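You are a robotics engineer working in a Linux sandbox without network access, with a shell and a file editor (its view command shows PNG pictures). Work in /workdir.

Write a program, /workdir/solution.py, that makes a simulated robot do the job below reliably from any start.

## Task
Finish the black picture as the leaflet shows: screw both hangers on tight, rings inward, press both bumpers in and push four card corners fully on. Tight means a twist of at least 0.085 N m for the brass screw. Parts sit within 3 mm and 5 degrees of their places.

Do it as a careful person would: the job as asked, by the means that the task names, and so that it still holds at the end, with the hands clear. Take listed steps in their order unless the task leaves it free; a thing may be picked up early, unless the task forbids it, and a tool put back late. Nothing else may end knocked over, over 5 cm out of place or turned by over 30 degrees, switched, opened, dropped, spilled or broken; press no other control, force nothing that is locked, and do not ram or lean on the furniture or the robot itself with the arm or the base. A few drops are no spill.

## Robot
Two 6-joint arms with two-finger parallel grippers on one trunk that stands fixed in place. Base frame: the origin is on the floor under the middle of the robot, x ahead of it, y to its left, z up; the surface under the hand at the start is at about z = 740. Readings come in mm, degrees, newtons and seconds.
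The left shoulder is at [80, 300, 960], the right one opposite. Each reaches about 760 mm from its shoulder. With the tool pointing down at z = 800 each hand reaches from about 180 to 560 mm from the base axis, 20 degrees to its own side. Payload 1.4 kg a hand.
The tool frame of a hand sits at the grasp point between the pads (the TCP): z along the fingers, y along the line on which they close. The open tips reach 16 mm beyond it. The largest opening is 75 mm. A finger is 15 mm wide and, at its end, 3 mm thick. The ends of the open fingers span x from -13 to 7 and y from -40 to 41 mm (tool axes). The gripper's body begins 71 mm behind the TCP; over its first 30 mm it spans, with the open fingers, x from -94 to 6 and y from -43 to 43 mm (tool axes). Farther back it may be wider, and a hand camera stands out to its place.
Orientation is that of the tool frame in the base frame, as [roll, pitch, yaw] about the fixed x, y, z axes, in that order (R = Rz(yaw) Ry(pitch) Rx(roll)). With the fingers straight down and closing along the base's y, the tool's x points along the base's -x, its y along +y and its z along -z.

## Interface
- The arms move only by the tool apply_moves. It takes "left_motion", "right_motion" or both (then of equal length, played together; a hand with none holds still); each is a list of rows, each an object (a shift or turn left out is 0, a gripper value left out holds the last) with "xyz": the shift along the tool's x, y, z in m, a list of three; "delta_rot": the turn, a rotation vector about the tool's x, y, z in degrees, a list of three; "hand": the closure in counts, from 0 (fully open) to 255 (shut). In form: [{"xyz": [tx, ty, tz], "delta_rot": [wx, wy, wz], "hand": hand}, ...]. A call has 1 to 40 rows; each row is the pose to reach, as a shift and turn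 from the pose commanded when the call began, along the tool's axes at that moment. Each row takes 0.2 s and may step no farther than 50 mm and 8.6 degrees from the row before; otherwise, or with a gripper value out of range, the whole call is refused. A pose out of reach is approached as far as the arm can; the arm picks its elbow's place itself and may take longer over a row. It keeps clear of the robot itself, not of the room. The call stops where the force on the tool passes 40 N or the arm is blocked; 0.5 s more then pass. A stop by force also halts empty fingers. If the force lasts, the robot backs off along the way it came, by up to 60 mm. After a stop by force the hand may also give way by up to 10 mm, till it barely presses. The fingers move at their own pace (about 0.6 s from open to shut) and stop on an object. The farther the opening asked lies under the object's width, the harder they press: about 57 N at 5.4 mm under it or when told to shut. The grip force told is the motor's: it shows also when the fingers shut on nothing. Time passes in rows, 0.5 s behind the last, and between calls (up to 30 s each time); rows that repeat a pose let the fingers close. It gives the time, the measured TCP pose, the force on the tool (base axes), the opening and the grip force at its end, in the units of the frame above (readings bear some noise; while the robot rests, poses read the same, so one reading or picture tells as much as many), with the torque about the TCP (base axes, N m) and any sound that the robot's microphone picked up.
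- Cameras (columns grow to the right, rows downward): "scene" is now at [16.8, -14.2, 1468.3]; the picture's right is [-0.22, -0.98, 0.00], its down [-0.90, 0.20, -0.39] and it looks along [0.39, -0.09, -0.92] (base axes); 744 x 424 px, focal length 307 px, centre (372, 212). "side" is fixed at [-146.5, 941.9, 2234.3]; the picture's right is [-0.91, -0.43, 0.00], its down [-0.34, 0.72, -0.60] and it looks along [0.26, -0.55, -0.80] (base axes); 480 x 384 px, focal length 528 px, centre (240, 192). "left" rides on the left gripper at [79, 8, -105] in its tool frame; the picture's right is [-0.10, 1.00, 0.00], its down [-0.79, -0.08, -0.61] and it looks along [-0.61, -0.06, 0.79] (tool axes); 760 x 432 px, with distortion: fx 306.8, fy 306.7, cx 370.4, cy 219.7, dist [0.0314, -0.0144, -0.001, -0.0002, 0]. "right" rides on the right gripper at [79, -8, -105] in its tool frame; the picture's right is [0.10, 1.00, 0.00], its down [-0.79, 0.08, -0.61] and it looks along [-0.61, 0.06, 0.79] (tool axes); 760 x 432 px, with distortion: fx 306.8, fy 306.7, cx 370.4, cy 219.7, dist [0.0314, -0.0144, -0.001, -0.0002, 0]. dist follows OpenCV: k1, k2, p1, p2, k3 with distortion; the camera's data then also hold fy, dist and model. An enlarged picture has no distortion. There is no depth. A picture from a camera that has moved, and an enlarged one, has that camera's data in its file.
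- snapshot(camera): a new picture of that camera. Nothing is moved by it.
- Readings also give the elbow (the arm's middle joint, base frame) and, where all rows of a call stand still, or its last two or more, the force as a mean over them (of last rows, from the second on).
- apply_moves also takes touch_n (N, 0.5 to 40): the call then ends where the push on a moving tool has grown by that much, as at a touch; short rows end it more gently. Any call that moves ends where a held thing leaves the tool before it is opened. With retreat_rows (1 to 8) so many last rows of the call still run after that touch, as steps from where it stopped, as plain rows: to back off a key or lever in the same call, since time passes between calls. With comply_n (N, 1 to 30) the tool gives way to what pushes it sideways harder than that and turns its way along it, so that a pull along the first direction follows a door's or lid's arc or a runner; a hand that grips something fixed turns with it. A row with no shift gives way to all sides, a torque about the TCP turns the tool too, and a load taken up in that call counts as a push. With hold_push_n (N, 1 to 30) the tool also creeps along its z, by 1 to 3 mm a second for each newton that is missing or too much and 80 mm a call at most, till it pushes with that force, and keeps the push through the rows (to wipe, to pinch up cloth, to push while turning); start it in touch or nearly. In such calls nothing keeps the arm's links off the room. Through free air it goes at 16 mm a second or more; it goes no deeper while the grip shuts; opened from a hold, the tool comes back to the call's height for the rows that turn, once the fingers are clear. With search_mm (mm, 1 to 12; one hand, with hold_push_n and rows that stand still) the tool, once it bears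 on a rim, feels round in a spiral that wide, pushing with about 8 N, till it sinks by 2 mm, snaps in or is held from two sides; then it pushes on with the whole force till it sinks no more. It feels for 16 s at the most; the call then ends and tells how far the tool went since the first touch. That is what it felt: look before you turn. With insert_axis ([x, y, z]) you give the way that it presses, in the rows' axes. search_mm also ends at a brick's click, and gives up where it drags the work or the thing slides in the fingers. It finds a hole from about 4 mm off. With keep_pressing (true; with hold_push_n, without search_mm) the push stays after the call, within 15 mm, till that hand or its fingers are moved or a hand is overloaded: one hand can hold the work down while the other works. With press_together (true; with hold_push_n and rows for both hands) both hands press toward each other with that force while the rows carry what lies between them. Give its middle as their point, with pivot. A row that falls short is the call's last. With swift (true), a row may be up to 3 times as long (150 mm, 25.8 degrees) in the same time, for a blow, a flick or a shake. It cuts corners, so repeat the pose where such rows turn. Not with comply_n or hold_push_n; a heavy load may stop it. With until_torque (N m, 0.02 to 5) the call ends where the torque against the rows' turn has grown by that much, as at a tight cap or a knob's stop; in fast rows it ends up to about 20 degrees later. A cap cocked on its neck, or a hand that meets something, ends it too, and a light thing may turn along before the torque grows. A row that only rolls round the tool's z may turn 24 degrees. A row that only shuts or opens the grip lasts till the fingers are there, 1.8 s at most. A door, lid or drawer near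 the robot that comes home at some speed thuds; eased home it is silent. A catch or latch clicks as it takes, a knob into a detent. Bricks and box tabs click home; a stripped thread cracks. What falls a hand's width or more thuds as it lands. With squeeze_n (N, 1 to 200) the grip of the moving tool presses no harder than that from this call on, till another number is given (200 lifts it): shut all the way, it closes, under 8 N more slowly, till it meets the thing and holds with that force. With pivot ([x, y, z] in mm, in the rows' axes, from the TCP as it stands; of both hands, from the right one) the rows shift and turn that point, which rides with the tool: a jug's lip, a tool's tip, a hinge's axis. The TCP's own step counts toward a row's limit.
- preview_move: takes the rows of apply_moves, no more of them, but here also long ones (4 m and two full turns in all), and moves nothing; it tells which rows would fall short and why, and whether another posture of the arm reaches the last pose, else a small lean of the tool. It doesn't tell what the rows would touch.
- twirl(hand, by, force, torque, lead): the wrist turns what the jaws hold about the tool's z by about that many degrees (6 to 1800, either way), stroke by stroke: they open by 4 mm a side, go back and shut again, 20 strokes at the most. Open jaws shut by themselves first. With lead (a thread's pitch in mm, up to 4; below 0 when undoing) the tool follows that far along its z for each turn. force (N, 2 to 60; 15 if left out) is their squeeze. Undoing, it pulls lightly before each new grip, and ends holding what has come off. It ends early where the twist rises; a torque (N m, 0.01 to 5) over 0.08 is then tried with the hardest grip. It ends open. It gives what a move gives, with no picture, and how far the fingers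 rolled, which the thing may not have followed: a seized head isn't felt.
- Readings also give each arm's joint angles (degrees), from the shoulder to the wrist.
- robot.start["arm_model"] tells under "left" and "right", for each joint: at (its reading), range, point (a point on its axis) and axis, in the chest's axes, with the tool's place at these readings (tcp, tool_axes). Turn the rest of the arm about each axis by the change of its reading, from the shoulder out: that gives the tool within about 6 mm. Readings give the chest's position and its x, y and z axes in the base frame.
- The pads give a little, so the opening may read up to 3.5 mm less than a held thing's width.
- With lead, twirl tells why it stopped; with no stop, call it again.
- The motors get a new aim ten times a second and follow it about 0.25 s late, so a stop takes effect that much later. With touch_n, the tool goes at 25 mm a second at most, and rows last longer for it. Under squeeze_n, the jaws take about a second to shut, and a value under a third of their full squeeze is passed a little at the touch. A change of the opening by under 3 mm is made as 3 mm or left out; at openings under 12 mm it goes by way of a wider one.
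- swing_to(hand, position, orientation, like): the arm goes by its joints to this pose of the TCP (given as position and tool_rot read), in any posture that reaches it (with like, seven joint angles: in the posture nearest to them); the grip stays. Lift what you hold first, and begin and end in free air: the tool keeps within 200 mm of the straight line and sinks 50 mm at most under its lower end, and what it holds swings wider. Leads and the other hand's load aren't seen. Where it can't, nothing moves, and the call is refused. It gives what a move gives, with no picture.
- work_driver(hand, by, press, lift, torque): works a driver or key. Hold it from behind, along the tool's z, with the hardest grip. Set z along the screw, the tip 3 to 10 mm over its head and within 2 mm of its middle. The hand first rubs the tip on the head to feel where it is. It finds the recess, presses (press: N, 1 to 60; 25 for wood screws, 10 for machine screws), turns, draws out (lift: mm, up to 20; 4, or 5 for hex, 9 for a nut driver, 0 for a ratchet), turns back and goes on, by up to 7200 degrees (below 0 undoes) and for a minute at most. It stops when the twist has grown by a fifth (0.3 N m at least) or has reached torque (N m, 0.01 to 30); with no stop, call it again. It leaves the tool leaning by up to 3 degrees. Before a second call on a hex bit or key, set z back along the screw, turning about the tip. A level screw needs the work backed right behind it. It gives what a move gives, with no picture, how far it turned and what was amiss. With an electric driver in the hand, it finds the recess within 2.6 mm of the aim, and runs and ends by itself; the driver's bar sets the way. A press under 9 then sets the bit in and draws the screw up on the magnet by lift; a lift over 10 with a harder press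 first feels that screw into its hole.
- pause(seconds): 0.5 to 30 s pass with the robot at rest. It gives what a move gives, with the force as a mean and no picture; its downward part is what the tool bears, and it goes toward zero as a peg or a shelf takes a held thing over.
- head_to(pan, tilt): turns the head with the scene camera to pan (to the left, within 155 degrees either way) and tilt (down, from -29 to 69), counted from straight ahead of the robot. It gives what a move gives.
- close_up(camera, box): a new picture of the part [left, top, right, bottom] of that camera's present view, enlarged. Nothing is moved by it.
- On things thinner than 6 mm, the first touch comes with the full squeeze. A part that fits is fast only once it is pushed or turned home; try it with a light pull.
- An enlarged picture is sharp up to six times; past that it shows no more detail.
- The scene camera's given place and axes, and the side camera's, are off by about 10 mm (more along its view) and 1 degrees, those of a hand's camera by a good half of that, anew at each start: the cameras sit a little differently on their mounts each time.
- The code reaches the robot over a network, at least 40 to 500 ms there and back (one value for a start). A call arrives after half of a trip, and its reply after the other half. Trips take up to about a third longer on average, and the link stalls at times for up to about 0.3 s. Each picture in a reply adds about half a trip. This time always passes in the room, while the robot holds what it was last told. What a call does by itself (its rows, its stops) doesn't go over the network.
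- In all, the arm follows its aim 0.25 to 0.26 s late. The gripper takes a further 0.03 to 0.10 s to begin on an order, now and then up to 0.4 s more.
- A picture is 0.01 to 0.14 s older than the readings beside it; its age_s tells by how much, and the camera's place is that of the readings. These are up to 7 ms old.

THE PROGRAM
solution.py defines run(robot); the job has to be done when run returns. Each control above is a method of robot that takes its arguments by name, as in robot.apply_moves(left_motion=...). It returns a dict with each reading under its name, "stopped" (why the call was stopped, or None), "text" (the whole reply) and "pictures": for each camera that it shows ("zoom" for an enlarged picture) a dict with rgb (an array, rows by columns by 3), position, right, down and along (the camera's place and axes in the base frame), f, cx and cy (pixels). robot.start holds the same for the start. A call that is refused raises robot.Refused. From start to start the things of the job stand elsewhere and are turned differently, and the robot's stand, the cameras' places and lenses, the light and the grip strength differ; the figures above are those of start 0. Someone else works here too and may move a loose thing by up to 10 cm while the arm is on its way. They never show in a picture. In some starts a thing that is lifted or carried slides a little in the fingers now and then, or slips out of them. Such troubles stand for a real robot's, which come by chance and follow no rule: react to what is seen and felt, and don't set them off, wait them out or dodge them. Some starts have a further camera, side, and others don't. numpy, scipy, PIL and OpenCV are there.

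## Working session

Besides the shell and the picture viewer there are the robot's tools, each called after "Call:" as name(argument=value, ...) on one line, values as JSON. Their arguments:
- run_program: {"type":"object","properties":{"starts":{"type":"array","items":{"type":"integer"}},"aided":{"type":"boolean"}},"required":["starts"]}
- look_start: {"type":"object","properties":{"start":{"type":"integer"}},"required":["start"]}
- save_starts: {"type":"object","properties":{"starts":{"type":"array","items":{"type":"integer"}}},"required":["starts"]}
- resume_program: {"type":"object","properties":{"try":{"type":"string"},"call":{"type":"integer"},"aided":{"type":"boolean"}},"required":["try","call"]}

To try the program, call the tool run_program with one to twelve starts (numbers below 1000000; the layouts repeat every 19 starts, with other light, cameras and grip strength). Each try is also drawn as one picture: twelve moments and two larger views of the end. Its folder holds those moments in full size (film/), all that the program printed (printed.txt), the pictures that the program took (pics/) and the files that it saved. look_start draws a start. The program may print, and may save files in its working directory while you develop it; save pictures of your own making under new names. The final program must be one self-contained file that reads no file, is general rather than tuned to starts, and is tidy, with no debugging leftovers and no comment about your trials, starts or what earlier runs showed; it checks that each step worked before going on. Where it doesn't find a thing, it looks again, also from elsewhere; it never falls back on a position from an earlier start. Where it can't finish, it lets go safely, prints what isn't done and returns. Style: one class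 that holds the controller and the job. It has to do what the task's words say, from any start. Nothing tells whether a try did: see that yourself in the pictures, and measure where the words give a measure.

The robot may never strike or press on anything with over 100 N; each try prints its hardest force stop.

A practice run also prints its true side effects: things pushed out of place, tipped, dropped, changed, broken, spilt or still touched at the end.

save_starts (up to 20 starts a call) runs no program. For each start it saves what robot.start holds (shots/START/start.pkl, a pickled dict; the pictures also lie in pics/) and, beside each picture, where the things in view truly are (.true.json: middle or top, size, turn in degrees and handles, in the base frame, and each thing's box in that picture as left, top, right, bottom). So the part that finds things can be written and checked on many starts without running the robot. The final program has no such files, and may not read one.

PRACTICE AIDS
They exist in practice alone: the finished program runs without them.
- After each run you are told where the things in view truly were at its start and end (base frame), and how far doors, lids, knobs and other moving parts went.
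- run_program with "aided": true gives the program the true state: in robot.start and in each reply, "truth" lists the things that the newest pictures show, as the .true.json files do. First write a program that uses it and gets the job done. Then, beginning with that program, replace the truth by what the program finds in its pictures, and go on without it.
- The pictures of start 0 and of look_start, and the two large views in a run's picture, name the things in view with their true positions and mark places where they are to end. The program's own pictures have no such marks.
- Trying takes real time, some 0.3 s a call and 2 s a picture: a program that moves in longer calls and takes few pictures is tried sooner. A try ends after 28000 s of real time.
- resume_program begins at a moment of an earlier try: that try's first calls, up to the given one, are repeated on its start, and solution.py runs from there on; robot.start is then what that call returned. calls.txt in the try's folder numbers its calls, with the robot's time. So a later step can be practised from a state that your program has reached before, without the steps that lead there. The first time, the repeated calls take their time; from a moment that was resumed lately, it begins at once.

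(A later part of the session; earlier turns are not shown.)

```bash
cd /workdir; cat src/f_*.py src/g_*.py src/h_*.py
```

```text
    # ------------------------------------------------------------ the table

    def survey(self):
        """Finds the picture and the large things round it with the scene camera."""
        self.set_box('unknown', np.eye(4), (100, -1500, 0), (1500, 1500, TABLE_Z + 245))
        for arm in self.arms:
            self.park(arm)
        del self.boxes['unknown']
        for pan, tilt in ((-6, 60), (-6, 52), (15, 55), (-25, 55)):
            self.take_in(self.robot.head_to(pan=pan, tilt=tilt))
            self.scene_pose = None
            view = self.look()
            self.scene_pose = view.pose
            if self.find_picture(view) and self.find_furniture(view):
                return True
        return False

    def find_picture(self, view):
        """Finds the picture by its tape. It lies level at a known height, which corrects the camera's pose."""
        plan, places = plan_view(view, PICTURE_Z, (50, -700), (1000, 700), 4)
        score, pose = match_pattern(tints(blur(plan, 0.8))[1], places, PICTURE_PATTERN, range(0, 360, 4))
        if score < 0.7:
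            return False
        pose = align(view, PICTURE, pose, spread(10, 10, 20, 2, 2, 4), (5, 3, 2)).pose
        near = self.look(None, carry(pose, 1.15 * PICTURE.points))
        fit = align(near, PICTURE, pose, spread(5, 5, 10, 1, 1, 1), (6, 3, 2, 2))
        self.place_picture(fit.pose)
        self.scene_pose = view.pose = self.picture @ inverse(fit.pose) @ view.pose
        self.set_box('table', shift(z=TABLE_Z), (0, -1500, -60), (1500, 1500, 0))
        return fit.score > 0.6

    def place_picture(self, pose):
        """Notes where the picture is; what is on it has gone with it."""
        pose = shift(*pose[:2, 3], PICTURE_Z) @ turn('z', heading(pose))
        for part in self.parts:
            if part.pose is not None and self.box_distance(self.boxes['picture'], part.pose[:3, 3]) < 20:
                part.pose = pose @ inverse(self.picture) @ part.pose
        self.picture = pose
        self.set_box('picture', pose, (*-PICTURE_HALF, -PICTURE_THICKNESS), (*PICTURE_HALF, 0))
        self.set_box('cradle along', pose, (-139, -22, -84), (139, 22, -10))
        self.set_box('cradle across', pose, (-22, -114, -84), (22, 114, -10))

    def track_picture(self, reach):
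        """Finds the picture again, within reach of where it was. Tells whether it was seen."""
        view = self.mask_room(self.look(None, carry(self.picture, (1.1 + reach / 100) * PICTURE.points)))
        starts = [self.picture]
        if reach > 10:
            starts += [pose for _, pose in search(view, PICTURE, self.picture @ turn('z', np.arange(-40.0, 41, 2)), reach, 2.0)]
        else:
            self.mask_parts(view)
        fit = max((align(view, PICTURE, start, spread(4, 4, 0.02, 0.02, 0.02, 2), (10, 6, 3, 2)) for start in starts),
                  key=lambda fit: fit.score)
        print('   track', gap(fit.pose, self.picture), round(fit.score, 2), round(fit.seen, 2), 'v', view.index)  # DEV
        if fit.score > 0.5 and fit.seen > 0.25:
            self.place_picture(fit.pose)
        return fit.score > 0.5

    @staticmethod
    def match(view, model, poses, reach, grain):
        """The best fit of a large upright thing near the poses."""
        fits = [align(view, model, pose, spread(8, 8, 2, 0.3, 0.3, 4), (4, 3, 2))
                for _, pose in search(view, model, poses, reach, grain, 3)]
        return max(fits, key=lambda fit: fit.score)

    def find_furniture(self, view):
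        """Finds the two boards, the driver in its block and the leaflet."""
        plan, places = plan_view(view, BOARD_Z, self.picture[:2, 3] - (330, 620), self.picture[:2, 3] + (330, 620), 4)
        red, yellow = tints(blur(plan, 0.8))
        across = carry(inverse(self.picture), places)[..., 1]
        wood = (red > 0.09) & (red < 0.55) & (yellow > 0.4) & (np.abs(across) > 150)
        grey = (yellow < np.median(yellow) - 0.1) & (red > np.median(red)) & (np.abs(across) > 150)
        grey &= np.abs(carry(inverse(self.picture), places)[..., 0]) < 170
        self.boards = []
        for model, mask in ((PARTS_BOARD, wood), (CORNER_BOARD, grey)):
            length, width, _ = model.points.max(0)
            _, pose = match_pattern(mask.astype(np.float32), places, [(-length, length, width, 1)],
                                    heading(self.picture) + np.arange(-30, 31, 3))
            fit = self.match(view, model, pose @ turn('z', np.arange(-6.0, 7, 2)), 40, 2.5)
            if fit.score < 0.35:
                return False
            near = self.look(None, carry(fit.pose, model.points))
            hide(near, [self.box_corners(SHELF)])
            fit = align(near, model, fit.pose, spread(3, 3, 0.5, 0.2, 0.2, 1), (6, 4, 2))
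            print('   board', round(fit.score, 2), round(fit.seen, 2), fit.pose[2, 3].round(1))  # DEV
            self.boards.append(fit.pose)
            self.set_box(model.name, fit.pose, model.points.min(0), model.points.max(0))
        self.set_box('rack', self.boards[0], (-21, -94, 0), (9, 79, 6))
        self.set_box('fence', self.picture, (-600, -900, -200), (800, -590, 800))
        fit = self.match(view, LEAFLET, self.picture @ shift(240, 0, TABLE_Z - PICTURE_Z)
                         @ turn('z', np.arange(-24.0, 25, 2)), 130, 4.0)
        self.set_box('leaflet', fit.pose @ LEAFLET_LEAN, (-4, -220, 0), (60, 220, 308))
        self.leaflet = fit
        return self.find_driver(view)

    def find_driver(self, view):
        red, yellow = tints(blur(view.image, 0.8))
        for patch in patches((red > 0.55) & (yellow > 0.7), 3, 100):
            middle = on_level(view, patch.mean(0), BOARD_Z + 175)[0]
            if norm(middle[:2] - self.boards[0][:2, 3]) < 220:
                break
        else:
            return False
        pose = shift(*middle[:2], self.boards[0][2, 3] + 6) @ turn('z', heading(self.boards[0]))
        near = self.look(None, carry(pose, brick((-50, 50), (-70, 70), (0, 225))))
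        self.driver = self.match(near, DRIVER, pose @ turn('z', np.arange(-40.0, 41, 5)), 40, 1.2)
        self.driver.name, self.driver.model = 'driver', DRIVER
        pose = shift(*self.driver.pose[:2, 3], self.boards[0][2, 3]) @ turn('z', heading(self.boards[0]))
        self.block = self.match(near, BLOCK, pose @ turn('z', np.arange(-15.0, 16, 3)), 25, 1.2)
        self.set_box('block', self.block.pose, BLOCK.points.min(0), BLOCK.points.max(0))
        self.set_box('driver', self.driver.pose, *DRIVER.room)
        return self.driver.score > 0.3

    # ------------------------------------------------------------ choosing a hold

    def ease(self, arm, tools, opening, ignore=()):
        """How well the arm can take each tool pose: below 0 not at all, from about 1 on with room to spare."""
        joints = self.joints_for(arm, tools)
        least = np.minimum(self.limit_margin(joints) - 2, (joints[:, 2] - 24) * 0.6) / 12
        valid = least > -0.15
        least[valid] = np.minimum(least[valid], self.clearance(arm, joints[valid], opening, ignore, fine=True) / 10)
        strain = 0.08 * (joints[:, 4] / 70)**2 + 0.04 * (joints[:, 5] / 120)**2 + 0.15 * (1 + tools[:, 2, 2])
        return np.minimum(least, 1 + 0.1 * np.clip(least, 0, 2.5) - strain)

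    @staticmethod
    def backed(tools, distance):
        """The tool poses drawn back from the work, upward and along the fingers."""
        way = unit((0, 0, 1) - 0.6 * tools[..., :3, 2])
        way = unit(way - (way * tools[..., :3, 1]).sum(-1, keepdims=True) * tools[..., :3, 1])
        return shift(*np.moveaxis(way * distance, -1, 0)) @ tools

    def hold_ease(self, arm, part, poses, holds, alike=None):
        """For each pose of the part and each hold, the best ease and its tool pose."""
        grips, openings, worth = (np.array([getattr(hold, key) for hold in holds]) for key in ('grip', 'opening', 'worth'))
        tools = np.reshape(poses, (-1, 1, 1, 4, 4)) @ (part.model.alike if alike is None else alike) @ inverse(grips)[:, None]
        ease = np.full(tools.shape[:3], -1.0)
        for opening in np.unique(openings):
            some = (openings[:, None] == opening) & (tools[..., 2, 2] < -0.2)
            ease[some] = self.ease(arm, tools[some], opening, (part.name,))
            some &= ease > 0
            ease[some] = np.minimum(ease[some], self.ease(arm, self.backed(tools[some], 25), opening, (part.name,)))
        return ease.max(2) * worth, np.take_along_axis(tools, ease.argmax(2)[..., None, None, None], 2)[:, :, 0]

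    def best_moves(self, part, anchors, costs, poses, holds=None):
        """For each of the poses, the best way to carry the part between it and one of the anchor poses."""
        moves, holds = [Record(merit=-1.0)] * len(poses), holds or part.model.holds
        for arm in self.arms:
            ease, anchor_tools = self.hold_ease(arm, part, anchors, holds)
            ease = np.minimum(ease, 1.3) * (1 - np.reshape(costs, (-1, 1)))
            usable = np.flatnonzero(ease.max(0) > 0.01)
            if len(usable) == 0:
                continue
            far_ease, tools = self.hold_ease(arm, part, poses, [holds[k] for k in usable])
            merit = np.minimum(ease.max(0)[usable], far_ease) * 0.8 + (ease.max(0)[usable] + far_ease) * 0.1
            merit[far_ease < 0.01] = -1
            merit *= 1 - min(0.5, 0.2 * part.setbacks) * self.random.random(merit.shape)
            for index, best in enumerate(merit.argmax(1)):
                if merit[index, best] > max(0, moves[index].merit):
                    anchor = ease[:, usable[best]].argmax()
                    moves[index] = Record(merit=merit[index, best], arm=arm, hold=holds[usable[best]],
                                          poses=(anchors[anchor], poses[index]),
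                                          tools=(anchor_tools[anchor, usable[best]], tools[index, best]))
        return moves

    def free_places(self, part, rest):
        """Poses in which the part could wait on the picture's back, so resting."""
        model, yaws = part.model, np.arange(0.0, 360, 20)
        reach = PICTURE_HALF - max(20, 0.62 * model.radius)
        spots = [(-1, 0), (-0.4, 0), (0.3, 0), (-0.5, 1), (-0.5, -1), (-1, 1), (-1, -1), (1, 1), (1, -1)]
        if len(model.alike) > 4:
            spots, yaws = spots[1:5], yaws[::2] if abs(rest[2, 2]) < 0.99 else yaws[:1]
        poses = np.vstack([self.picture @ shift(*reach * spot) @ turn('z', yaws) @ rest for spot in spots])
        body = carry(poses, ((model.few[:, None] + model.few) / 2).reshape(-1, 3))
        room = [self.box_distance(box, body).min(1) for box in self.obstacles((part.name, *self.boxes))]
        return poses[np.min(room, 0) > 9] if room else poses

    def set_downs(self, part, places):
        """Moves that leave the part at one of the places, each with the place's index."""
        model = part.model
        for tilt, height in itertools.product(model.tilts, (0, 5) if model is HANGER else (0,)):
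            drops = places @ shift(*model.middle) @ tilt @ shift(*-model.middle)
            drops = shift(z=PICTURE_Z + height - carry(drops, model.points)[..., 2].min(1)) @ drops
            for index, move in enumerate(self.best_moves(part, [part.pose], [0], drops)):
                if move.merit > 0:
                    move.rest, move.grace = places[index], 1 if np.allclose(tilt, UPRIGHT) and not height else 0.8
                    yield index, move

    def next_move(self, part, goals, costs):
        """The move that takes the part to one of the goal poses or, where no hold serves both, toward it."""
        direct = self.best_moves(part, goals, costs, [part.pose])[0]
        if direct.merit > 0:
            direct.poses, direct.tools, direct.rest = direct.poses[::-1], direct.tools[::-1], None
        if direct.merit > (0.45 if part.relays < 2 else 0):
            return direct
        choices = [(direct.merit + 0.3 * np.sign(direct.merit), direct)]
        waits = [places for places in (self.free_places(part, rest) for rest in part.model.waits) if len(places)]
        for places in waits:
            onward = np.array([move.merit for move in self.best_moves(part, goals, costs, places)])
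            best = np.argsort(-onward)[:min(30, (onward > 0).sum())]
            choices += [(min(move.merit, onward[best[index]]) * move.grace, move)
                        for index, move in (self.set_downs(part, places[best]) if len(best) else ())]
        for places in waits if max(choice[0] for choice in choices) < 0.3 else ():
            nearest = np.argsort(norm(carry(inverse(self.picture) @ places, part.model.middle) - (-50, 0, 0)))[:18]
            choices += [(0.25 * move.merit * move.grace, move) for _, move in self.set_downs(part, places[nearest])]
        return max(choices, key=lambda choice: choice[0])[1]

    # ------------------------------------------------------------ measuring

    def mask_parts(self, view, but=None):
        """Hides the known parts in the view, all but one."""
        for part in self.parts:
            poses = [self.tool(arm) @ arm.grip for arm in self.arms if arm.held is part] + [part.pose]
            if part is not but and poses[0] is not None and carry(inverse(view.pose), poses[0][:3, 3])[2] > 70:
                hide(view, [carry(poses[0], piece) for piece in part.model.pieces], 2 + int(view.focal[0] / 400))
        return view

    @staticmethod
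    def reaches(view, model, pose):
        grain = norm(pose[:3, 3] - view.pose[:3, 3]) / view.focal[0]
        return np.maximum(np.array([1.2, 0.7, 0.35, 0.2]) * model.pitch**0.5 / grain, 2)

    def refit(self, view, model, pose, reach, doubt, turns=(0.0,)):
        """Finds a resting part again within reach of the pose. Gives the fit."""
        middle = carry(pose, model.middle)
        poses = shift(*middle) @ turn('z', np.array(turns)) @ shift(*-middle) @ pose
        starts = [start for _, start in search(view, model, poses, reach, model.pitch / 3, 3)]
        return max((align(view, model, start, doubt, self.reaches(view, model, pose)) for start in [pose] + starts),
                   key=lambda fit: fit.score * min(1, 0.5 + fit.seen))

    def see_part(self, arm, part, pose, reach, doubt):
        """Looks closely for the part near the pose. Gives the fit."""
        model = part.model
        view = self.mask_parts(self.look_at(arm, carry(pose, model.middle), model.radius + reach), part)
        round_on_end = len(model.alike) > 4 and abs(pose[2, 2]) > 0.95
        fit = self.refit(view, model, pose, reach, doubt, (0.0,) if round_on_end else np.arange(-2, 3) * min(reach, 8))
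        fit.eye = view.pose[:3, 3]
        print('   see', part.name, gap(fit.pose, pose), round(fit.score, 2), round(fit.seen, 2), 'v', view.index)  # DEV
        return fit

    def see_picture(self, arm, hole=None):
        """The picture's pose as this arm finds it from where it is, surest round the hole."""
        view = self.mask_parts(self.look(arm))
        fit = align(view, PICTURE, self.picture, spread(2, 2, 0.6, 0.15, 0.15, 0.7), (9, 5, 3, 2))
        print('   picture', gap(fit.pose, self.picture), round(fit.score, 2), round(fit.seen, 2), 'v', view.index)  # DEV
        self.require(fit.score > 0.5, 'the picture is not where it was')
        if hole is not None:
            view = self.mask_parts(self.look_at(arm, carry(fit.pose, (*hole, 0)), 18))
            wide = fit  # DEV
            fit = align(view, PICTURE, fit.pose, fit.doubt + spread(0.5, 0.5, 0.1, 0.05, 0.05, 0.1), (14, 7, 3, 2))
            print('   hole', gap(fit.pose @ shift(*hole), wide.pose @ shift(*hole)), round(fit.score, 2), round(fit.seen, 2))  # DEV
        return fit.pose

    def holding(self, arm):
        return -4.5 < arm.opening - arm.hold.width < 3

    def see_held(self, arm):
        """Measures how the part sits in the fingers."""
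        self.require(self.holding(arm), f'the {arm.held.model.name} is not in the hand')
        model, grip = arm.held.model, arm.grip
        view = self.look_at(arm, carry(self.tool(arm) @ grip, model.middle), model.radius + 6)
        view.pose = self.camera(arm)
        reaches, wobble = self.reaches(view, model, grip), model.wobble
        doubt = spread(0.6, 0.5, 0.6, wobble, wobble, 1)
        fit = align(view, model, grip, doubt, reaches)
        pitches = np.arange(-12.0, 13, 4) if fit.score > 0.7 else np.arange(-48.0, 49, 4)
        skews = np.array([0.0] if fit.score > 0.7 or model is not HANGER else [0.0, 12, -12, 25, -25])
        slips = (shift(z=10) @ turn('z', skews)[:, None] @ turn('y', pitches) @ shift(z=-10)).reshape(-1, 4, 4)
        starts = search(view, model, slips @ grip, 9, model.pitch / 3, 3)
        firm = fit  # DEV
        for _, start in starts:
            slid = align(view, model, start, spread(1.5, 0.5, 1.5, 1.5, 5, 1.5), reaches)
            if slid.score * min(1, slid.seen / max(fit.seen, 0.3)) > fit.score + 0.12:
                fit, doubt = slid, spread(3, 3, 3, 10, 15, 10)
        print('   held', gap(fit.pose, grip), round(firm.score, 2), 'SLID' * (fit is not firm), round(fit.score, 2), round(fit.seen, 2), arm.opening, 'v', view.index)  # DEV
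        self.require(fit.score > 0.3, f'the {model.name} is not seen in the hand')
        arm.grip, _ = merge(grip, doubt, fit, view.pose[:3, 3], 0.05)

    # ------------------------------------------------------------ picking up and putting down

    @staticmethod
    def require(condition, trouble):
        if not condition:
            raise RuntimeError(trouble)

    @staticmethod
    def tool_for(model, pose, grip, near):
        """The tool pose, nearest to the given one, that has a part at this pose in this grip."""
        tools = pose @ (turn('z', np.arange(0, 360, 0.5)) if len(model.alike) > 4 else model.alike) @ inverse(grip)
        return tools[norm(gap(tools, near)[:, 3:]).argmin()]

    def approach(self, arm, tools, opening=None):
        """Travels to the first of the tool poses that is free."""
        self.require(self.park(self.other(arm)), 'the other arm is in the way')
        for joints in self.joints_for(arm, np.array(tools)):
            if self.limit_margin(joints) > 1.5 and self.clearance(arm, joints, opening)[0] > 1:
                if self.travel(arm, joints, opening):
                    return
                self.require(not arm.held or self.holding(arm), 'the load has left the hand')
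        self.require(False, 'there is no free way')

    def lose(self, part):
        """Forgets where the part is, and gives up the step."""
        part.hint, part.pose = carry(part.pose, part.model.middle), None
        self.require(False, f'the {part.model.name} is not where it was')

    def close_in(self, move, part):
        """Takes the open fingers round the part, placing it anew from three views on the way.

        Gives the tool's pose, or None where the part turns out to lie otherwise than the move was planned for.
        """
        arm, hold, tool, model = move.arm, move.hold, move.tools[0], part.model
        opening = hold.opening
        self.approach(arm, [tool @ shift(-25, 0, -70), shift(z=45) @ self.backed(tool, 25),
                            self.backed(tool, 45), self.backed(tool, 25)], max(opening, 40))
        view = self.mask_parts(self.look_at(arm, carry(part.pose, model.middle), model.radius + 14), part)
        fit = self.identify(view, model, project(view, carry(part.pose, model.middle)), part.pose)
        print('   first', part.name, gap(fit.pose, part.pose) if fit.score else '', round(fit.score, 2), 'v', view.index)  # DEV
        if fit.score < 0.42:
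            self.let_downs.append(carry(part.pose, model.middle))
            self.lose(part)
        part.pose, doubt = merge(fit.pose, spread(6, 6, 2, 1.5, 1.5, 10), fit, view.pose[:3, 3], 0.1)
        for distance, reach in ((12, 4), (0, 2)):
            tool = self.tool_for(model, part.pose, hold.grip, tool)
            change = gap(tool, move.tools[0]) / (5, 5, 5, 10, 10, 10)
            if distance and norm(change) > 1 and self.ease(arm, tool[None], opening, (part.name,))[0] < 0.6 * move.merit:
                return None
            self.require(self.limit_margin(self.joints_for(arm, tool)) > 0.7, f'the {model.name} is out of reach')
            self.glide(arm, self.backed(tool, 2 * distance + 3), self.backed(tool, distance), stride=8 + distance, opening=opening)
            fit = self.see_part(arm, part, part.pose, reach, spread(4, 4, 2, 1.5, 1.5, 8))
            if fit.score < (0.45 if distance else 0.3):
                self.lose(part)
            part.pose, doubt = merge(part.pose, doubt + spread(0.2, 0.2, 0.2, 0.1, 0.1, 0.1), fit, fit.eye, 0.1)
        return self.tool_for(model, part.pose, hold.grip, tool)

    def pinch(self, arm, part, hold, tool):
        """Shuts the fingers on the part, with the tool at this pose."""
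        n = self.robot.n  # DEV
        error = self.settle(arm, tool, (0, 0, 11), 0.8, (1, 0.7, 1))
        self.require(error < 2, f'the fingers do not get to the {part.model.name}')
        self.set_jaws(arm, 0, hold.squeeze)
        arm.held, arm.hold, arm.source = part, hold, tool
        arm.grip = inverse(self.tool(arm)) @ tool @ hold.grip
        arm.grip = shift(y=-carry(arm.grip @ inverse(hold.grip), (0, 0, 10))[1]) @ arm.grip
        print('   pinch', round(error, 2), self.robot.n - n, 'w', arm.opening, gap(arm.grip, hold.grip))  # DEV
        self.require(self.holding(arm), f'the fingers missed the {part.model.name}')

    def hover(self, move):
        """Carries the part to just over where the move puts it."""
        arm = move.arm
        tool = self.tool_for(arm.held.model, move.poses[1], arm.grip, move.tools[1])
        self.approach(arm, [self.backed(tool, 25), self.backed(tool, 35), self.backed(move.tools[1], 25)])
        self.see_held(arm)

    def tool_with(self, arm, pose):
        """The tool pose that has the held part at this pose."""
        tool = self.tool_for(arm.held.model, pose, arm.grip, self.tool(arm))
        self.require(self.limit_margin(self.joints_for(arm, tool)) > 0.7, 'the place is out of reach')
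        return tool

    def lower(self, arm, pose, depth, tolerance):
        """Centres the held part just over the pose, then aims it that much deeper. Gives the height reached."""
        tool, point = self.tool_with(arm, pose), arm.grip[:3, 3]
        self.glide(arm, shift(z=4) @ tool, shift(z=2) @ tool)
        n = self.robot.n  # DEV
        error = self.settle(arm, shift(z=1.8) @ tool, point, tolerance, (1, 1, 0.35))
        self.nudge(arm, (0, 0, pose[2, 3] - depth - carry(self.tool(arm), point)[2]))
        print('   lowered', round(error, 2), self.robot.n - n, gap(self.tool(arm) @ arm.grip, tool @ arm.grip))  # DEV
        return carry(self.tool(arm), point)[2] - pose[2, 3]

    def let_go(self, arm, pose):
        """Opens the fingers and draws them back. The part is then taken to have the pose."""
        part, tool = arm.held, self.tool(arm)
        arm.held, arm.weight, part.pose, part.hint = None, 0.0, pose, tool[:3, 3]
        self.set_jaws(arm, arm.hold.opening)
        self.glide(arm, self.backed(tool, 28), stride=16)

    def bring(self, part, goals, costs=(0,)):
        """Takes the part in a hold that serves one of the goals (picture axes), if need be by way of the picture's back."""
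        part.relays = 0
        for _ in range(7):
            move = self.choose_move(part, self.picture @ np.array(goals), costs)
            arm = move.arm
            print('move', part.name, arm.name, move.hold.width, move.hold.pitch, round(move.merit, 2), 'relay' * (move.rest is not None), '#', self.robot.n, self.robot.clock)  # DEV
            tool = self.close_in(move, part)
            if tool is None:
                continue
            self.pinch(arm, part, move.hold, tool)
            self.glide(arm, shift(z=5) @ tool, self.backed(tool, 25))
            self.see_held(arm)
            if move.rest is None:
                return move
            self.hover(move)
            self.lower(arm, move.poses[1], 0.3, 1.5)
            self.let_go(arm, move.rest)
            part.relays += 1
        self.require(False, f'the {part.model.name} does not come to lie as needed')

    def choose_move(self, part, goals, costs):
        """The next move for the part; where there is none, a loose one of its kind takes its place."""
        for twin in [part] + [twin for twin in self.parts if twin.model is part.model and twin is not part]:
            if twin.pose is not None and (twin is part or not self.sits(twin, 25, 45)):
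                part.pose, twin.pose, part.hint, twin.hint = twin.pose, part.pose, twin.hint, part.hint
                move = self.next_move(part, goals, costs)
                if move.merit > 0:
                    return move
        self.require(False, f'no {part.model.name} is found that a hand can take to its place')
```

```bash
cd /workdir; cat src/i_*.py src/j_*.py
```

```text
    # ------------------------------------------------------------ finding the loose parts

    def box_corners(self, box):
        return carry(inverse(box[0]), brick(*np.c_[-box[1], box[1]]))

    def mask_room(self, view):
        """Hides the arms and the tall things in the view."""
        tall = [SHELF] + [box for name, box in self.boxes.items() if name in ('leaflet', 'driver', 'block')]
        pieces = [self.box_corners(box) for box in tall]
        for arm in self.arms:
            _, shoulder, elbow, _ = arm_frames(arm.side, arm.joints)
            if norm(view.pose[:3, 3] - self.tool(arm)[:3, 3]) > 160:
                balls = np.vstack([np.c_[self.spheres(arm, arm.joints)], beads(shoulder - (0, 0, 50), elbow, 7, 45)])
                pieces += [ball[:3] + circle(ball[3] + 4) @ view.pose[:3, :3].T for ball in balls]
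        for piece in pieces:
            piece = np.linspace(piece[:, None], piece, 9).reshape(-1, 3) if len(piece) == 8 else piece
            ahead = carry(inverse(view.pose), piece)[:, 2] > 25
            hide(view, [piece[ahead]] if ahead.sum() > 2 else [])
        return view

    def level_under(self, points):
        """The height of what a part would rest on at these places."""
        levels = np.full(np.shape(points)[:-1], TABLE_Z)
        for name in ('parts board', 'corner board', 'rack', 'block', 'picture'):
            top = self.box_corners(self.boxes[name])[1::2, 2].mean()
            levels[self.box_distance(self.boxes[name], points * (1, 1, 0) + (0, 0, top - 2)) < 0] = top
        return levels

    def footings(self, view, pixel, model):
        """The places at which the part could stand to show at the pixel."""
        places, around = [], np.vstack([np.zeros(3), circle(0.4 * model.radius + 2, count=6)])
        line = np.vstack([on_level(view, pixel, z) for z in np.arange(TABLE_Z, PICTURE_Z + 30, 4)])
        for level in np.unique(self.level_under(line[:, None] + around)):
            middle = on_level(view, pixel, level + 0.45 * model.radius + 2)[0]
            if level in self.level_under(middle + around) and self.in_sight(view.pose[:3, 3], middle, ('fence',), -6):
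                places.append(shift(*middle[:2], level))
        return places

    @staticmethod
    def shows_stem(view, pose):
        """Whether a bumper on end has its stem up; its other end is smooth."""
        near = aimed_view(view, carry(pose, (0, 0, 10.8)) + (0, 0, 5.3), 2.9, 0.4)
        shade = np.log(blur(near.image.mean(2), 0.8) + 8)
        ramp = np.c_[np.indices(shade.shape).reshape(2, -1).T, np.ones(shade.size)]
        return np.std(shade.ravel() - ramp @ np.linalg.pinv(ramp) @ shade.ravel()) > 0.05

    def identify(self, view, model, pixel, guess=None):
        """The best fit of the part near the pixel, posed like the guess or resting in any way."""
        best, cases = Record(score=0.0), [] if guess is None else [(guess[None], 0.02)]
        for (rank, rest), place in itertools.product(enumerate(model.rests), self.footings(view, pixel, model)):
            yaws = np.arange(0.0, 360 / len(model.alike) if abs(rest[2, 2]) > 0.99 else 360, 12 if model.radius > 15 else 20)
            cases.append((place @ turn('z', yaws) @ rest, 0.08 if rank and model.alike is ROUND else 0))
        for poses, handicap in cases:
            for rough, start in search(view, model, poses, 0.8 * model.radius if guess is None else 17, model.pitch / 2, 2):
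                if rough < max(0.25, 0.6 * best.score):
                    continue
                fit = align(view, model, start, spread(2, 2, 0.3 if guess is None else 1.5, 2, 2, 6), self.reaches(view, model, start))
                agreement, colour = likeness(view, model, fit.pose)
                fit.model, fit.score = model, 0.35 * fit.score * fit.seen + 0.65 * agreement - handicap
                fit.score -= 2 * norm(np.clip(tints(colour), *model.tints) - tints(colour))
                if model is BUMPER and abs(start[2, 2]) > 0.95:
                    fit.score += handicap - 0.35 * (self.shows_stem(view, fit.pose) != (start[2, 2] < 0))
                best = max(best, fit, key=lambda fit: fit.score)
        return best

    @staticmethod
    def busy_spots(view):
        """The pixels round which edges run many ways."""
        grain = norm(on_level(view, np.array(view.hidden.shape[::-1]) / 2, BOARD_Z) - view.pose[:3, 3])[0] / view.focal[0]
        field = edge_field(view.image, 5.0) * (view.hidden == 0)
        size, real, imaginary = np.moveaxis(blur(np.dstack([abs(field), field.real, field.imag]), 4 / grain), -1, 0)
        busy = size - np.hypot(real, imaginary)
        peaks = (busy == cv2.dilate(busy, np.ones((int(18 / grain),) * 2))) & (busy > 0.22) & (view.hidden == 0)
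        return np.argwhere(peaks)[np.argsort(-busy[peaks]), ::-1].astype(float)[:14]

    def spot(self, view, models):
        """Fits of the models to whatever stands out in the view and is not known."""
        fits = []
        for pixel in self.busy_spots(self.mask_parts(self.mask_room(view))):
            for model in models:
                fit = self.identify(view, model, pixel)
                if fit.score > model.sure - 0.15:
                    print('   spot', model.name, fit.pose[:3, 3], fit.pose[2, 2].round(2), round(fit.score, 2), 'v', view.index)  # DEV
                    fits.append(fit)
                if fit.score > 0.75:
                    break
        return fits

    def claim(self, fits, allowance):
        """Gives the best of the fits to the parts whose places aren't known."""
        for fit in sorted(fits, key=lambda fit: -fit.score):
            model, middle = fit.model, carry(fit.pose, fit.model.middle)
            doubt = 0.1 * sum(norm(middle - place) < 12 for place in self.let_downs)
            taken = any(norm(middle - carry(part.pose, part.model.middle)) < 0.55 * (model.radius + part.model.radius)
                        for part in self.parts if part.pose is not None and {model.name, part.model.name} != {'hanger', 'screw'})
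            missing = [part for part in self.parts if part.model is model and part.pose is None]
            if missing and not taken and fit.score - doubt > model.sure - allowance:
                min(missing, key=lambda part: norm(part.hint - middle)).pose = fit.pose

    def scan(self, parts, by_hand=False):
        """Looks for the parts round their hints with the scene camera, and then with the hands' where that can't see."""
        models = [model for model in (SCREW, BUMPER, HANGER, CORNER) if any(part.model is model for part in parts)]
        radius = max(model.radius for model in models)
        places = carry(self.picture, brick(np.arange(-260, 221, 20), np.arange(-560, 521, 20), (0,)))
        places[:, 2] = self.level_under(places) + 8
        chance = sum(np.exp(-(norm((places - part.hint)[:, :2]) / 170)**2) for part in parts if part.pose is None)
        unseen, fits = np.ones(len(places), bool), []
        for hand_held, reach in ((False, 55 + 1.8 * radius), (True, 60 + radius))[:1 + by_hand]:
            untried = unseen & (hand_held | self.in_sight(np.broadcast_to(self.scene_pose[:3, 3], places.shape), places, margin=0))
            for _ in range(9):
                wanted = [model for model in models if any(part.model is model and part.pose is None for part in parts)]
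                gain = (norm(places[:, None] - places[untried]) < 1.1 * reach) @ (chance * untried)[untried]
                if not wanted or gain.max() < 0.5:
                    break
                centre = places[gain.argmax()]
                untried &= norm(places - centre) > 0.7 * reach
                arm = self.peer(centre, (230.0, 280.0)) if hand_held else None
                if hand_held and not arm:
                    continue
                view = self.look(arm, centre + brick((-reach, reach), (-reach, reach), (0,)))
                fits += self.spot(view, wanted)
                self.claim(fits, 0)
                shown = in_view(view, project(view, places[:, None] + circle(radius, count=6))).all(1)
                unseen &= ~(shown & self.in_sight(np.broadcast_to(view.pose[:3, 3], places.shape), places, margin=0))
                untried &= unseen
            self.claim(fits, 0.15)

    def peer(self, point, distances):
        """Takes a hand's camera to where it looks down on the point. Gives the arm, or None."""
        for arm in sorted(self.arms, key=lambda arm: -arm.side * point[1]):
            self.park(self.other(arm))
            joints, cameras = self.viewpoints(arm, point, distances, 18)
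            if len(joints) and self.travel(arm, joints[(300 * cameras[:, 2, 2] + self.effort(arm, joints)).argmin()], FULL_OPENING):
                return arm
        return None

    # ------------------------------------------------------------ the driver

    def driver_hold(self):
        """The arm, hold and tool pose with which the driver gets from its block to both screws."""
        driver, choices = self.driver, []
        heads = np.array([self.picture @ shift(*hole, z) for hole in SCREW_HOLES for z in (0, 15)])
        for arm in self.arms:
            at_work = self.hold_ease(arm, driver, heads, DRIVER.holds, ROUND)[0].min(0)
            for hold, ease in zip(DRIVER.holds, at_work):
                for tool in driver.pose @ DRIVER.alike @ inverse(hold.grip) if ease > 0 else ():
                    way = np.array([tool, tool @ shift(z=-55), shift(z=85) @ tool])
                    at_block = self.ease(arm, way, FULL_OPENING, ('driver',)).min()
                    choices.append((min(ease, at_block) + 0.1 * (ease + at_block), arm, hold, tool))
        self.require(choices and max(choice[0] for choice in choices) > 0, 'no hold gets the driver to the screws')
        return max(choices, key=lambda choice: choice[0])

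    def take_driver(self):
        """Draws the driver out of its block. Gives the arm that holds it."""
        driver = self.driver
        _, arm, hold, tool = self.driver_hold()
        self.approach(arm, tool @ shift(z=np.array([-90.0, -75, -60, -52])), FULL_OPENING)
        doubt, seen = spread(6, 6, 3, 1, 1, 5), driver.pose
        for distance in (45, 0):
            view = self.look(arm)
            fit = align(view, DRIVER, seen, spread(5, 5, 3, 0.7, 0.7, 4), (10, 6, 3, 2))
            print('   driver', gap(fit.pose, seen), round(fit.score, 2), 'v', view.index, hold.pitch)  # DEV
            self.require(fit.score > 0.5, 'the driver is not where it was')
            seen, doubt = merge(seen, doubt, fit, view.pose[:3, 3])
            tool = self.tool_for(DRIVER, seen, hold.grip, tool)
            self.glide(arm, tool @ shift(z=-distance))
        self.settle(arm, tool, (0, 0, 0), 0.8, (1, 1, 1))
        self.set_jaws(arm, 0)
        self.send(arm, np.array([arm.aim] * 2))
        arm.held, arm.hold, arm.grip, arm.source = driver, hold, inverse(self.tool(arm)) @ seen, seen
        self.require(self.holding(arm), 'the fingers missed the driver')
        arm.weight = 3.0
        del self.boxes['driver']
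        for height in (10, 40, 85):
            self.push(arm, shift(z=height) @ tool, arm.grip[:3, 3], (0, 0, 0))
        return arm

    def stow_driver(self, arm):
        """Puts the driver back into the hole in its block."""
        tool, tip = arm.source @ inverse(arm.grip), arm.grip[:3, 3]
        self.approach(arm, shift(z=np.array([85.0, 95, 78])) @ tool)
        for miss in np.vstack([np.zeros(3), circle(5, count=6), circle(9, count=10)]):
            over = shift(*miss) @ tool
            self.glide(arm, shift(z=72) @ over)
            self.settle(arm, shift(z=70) @ over, tip, 1.2)
            self.glide(arm, shift(z=52) @ over, stride=6, touching=True)
            where(self, arm, tool, tip, 'stow'); tell(self, 'shaft')  # DEV
            if carry(self.tool(arm), tip)[2] < arm.source[2, 3] + 57:
                break
        else:
            self.glide(arm, shift(z=80) @ over)
            self.require(False, "the hole in the driver's block is not found")
        self.glide(arm, shift(z=25) @ over, shift(z=-1) @ over, stride=10, touching=True)
        where(self, arm, tool, tip, 'stow'); tell(self, 'shaft')  # DEV
        arm.held, arm.weight = None, 0.0
        self.push(arm, self.tool(arm), tip, (0, 0, 0))
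        self.set_jaws(arm, FULL_OPENING)
        self.glide(arm, self.tool(arm) @ shift(z=-55), stride=16)
        self.set_box('driver', self.driver.pose, *DRIVER.room)

    def tip_error(self, arm, screw):
        """By how much the bit's tip truly lies farther from the screw than reckoned, seen from two sides."""
        watcher, head, bit = self.other(arm), carry(screw.pose, (0, 0, 16)), self.tool(arm) @ arm.grip
        sights, firmness, pull = [], np.eye(3) / 2.5**2, np.zeros(3)
        for looker in (None, watcher, watcher, watcher):
            if len(sights) == 2 or (looker and not self.watch(watcher, bit, head, sights)):
                break
            view = self.look_at(looker, head + (0, 0, 8), 28)
            start = shift(*np.linalg.solve(firmness, pull)) @ bit
            fits = [self.refit(view, model, pose, 6, spread(3, 3, 3, 0.7, 0.7, 1)) for model, pose in ((BIT, start), (SCREW, screw.pose))]
            sight = unit(head - view.pose[:3, 3])
            across = np.eye(3) - np.outer(sight, sight)
            error = across @ (fits[0].pose - bit - fits[1].pose + screw.pose)[:3, 3]
            print('   tip', error, 'screw', across @ (fits[1].pose - screw.pose)[:3, 3], 'sight', sight, [round(float(f.score), 2) for f in fits], 'v', view.index)  # DEV
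            if min(fit.score for fit in fits) > 0.5:
                sights.append(sight)
                firmness, pull = firmness + across / 0.3**2, pull + error / 0.3**2
        self.require(sights, 'the screw and the bit are not seen')
        return np.linalg.solve(firmness, pull)

    def watch(self, arm, bit, point, sights):
        """Takes the hand's camera to where it sees the point under the bit, across the earlier lines of sight."""
        self.set_box('bit', bit, (-30, -30, 0), (30, 30, 230))
        joints, cameras = self.viewpoints(arm, point, (230.0, 280.0, 330.0, 400.0), 22, ('bit',))
        lines = np.linspace(point, cameras[:, :3, 3], 12, axis=1)
        centres, radii = self.spheres(self.other(arm), self.other(arm).joints)
        clear = (norm(lines[:, :, None] - centres) - radii).min((1, 2), initial=99) > 12
        ways = point - cameras[:, :3, 3]
        merit = (-norm(ways) / 500 - self.effort(arm, joints) / 400 + 0.3 * self.random.random(len(ways))
                 - 2 * ((unit(ways) @ np.reshape(sights or [(0, 0, 1)], (-1, 3)).T)**2).max(1))
        arrived = any(self.travel(arm, goal, FULL_OPENING) for goal in joints[clear][np.argsort(-merit[clear])[:3]])
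        del self.boxes['bit']
        return arrived

    def drive(self, arm, screw):
        """Sets the bit in the screw and presses till the driver's clutch clicks."""
        head, tip = self.picture @ shift(*screw.seat[:2, 3], 16 + (inverse(self.picture) @ screw.pose)[2, 3]), arm.grip[:3, 3]
        ease, tools = self.hold_ease(arm, self.driver, [head], [Record(grip=arm.grip, opening=arm.opening, worth=1)], ROUND)
        tool = tools[0, 0]
        self.approach(arm, shift(z=np.array([14.0, 25, 35])) @ tool)
        self.glide(arm, shift(z=9) @ tool)
        tool = shift(*-self.tip_error(arm, screw)) @ tool
        self.glide(arm, shift(z=3) @ tool)
        self.settle(arm, shift(z=2) @ tool, tip, 0.5, (1, 1, 0.3))
        where(self, arm, tool, tip, 'over'); truth(self, 'shaft', 'brass')  # DEV
        self.nudge(arm, (0, 0, -6))
        force, depth = 9, 3.0
        for _ in range(24):
            self.push(arm, shift(z=0.15 * force - depth - 1.5) @ tool, tip, (0, 0, -force), hold=7)
            before, depth = depth, (carry(tool, tip) - carry(self.tool(arm), tip))[2]
            where(self, arm, tool, tip, force); truth(self, 'shaft')  # DEV
            screw.tight = 'click' in self.reply['text']
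            if screw.tight or not self.holding(arm):
                break
            force = min(force + 2 * (depth - before < 0.5), 17)
        self.push(arm, shift(z=2 - depth) @ tool, tip, (0, 0, 0))
        self.glide(arm, shift(z=18) @ tool)
        truth(self, 'brass', 'hanger')  # DEV
        self.require(screw.tight, 'the driver did not click')
        screw.pose = self.picture @ screw.seat @ shift(z=-SCREW_TRAVEL)
```

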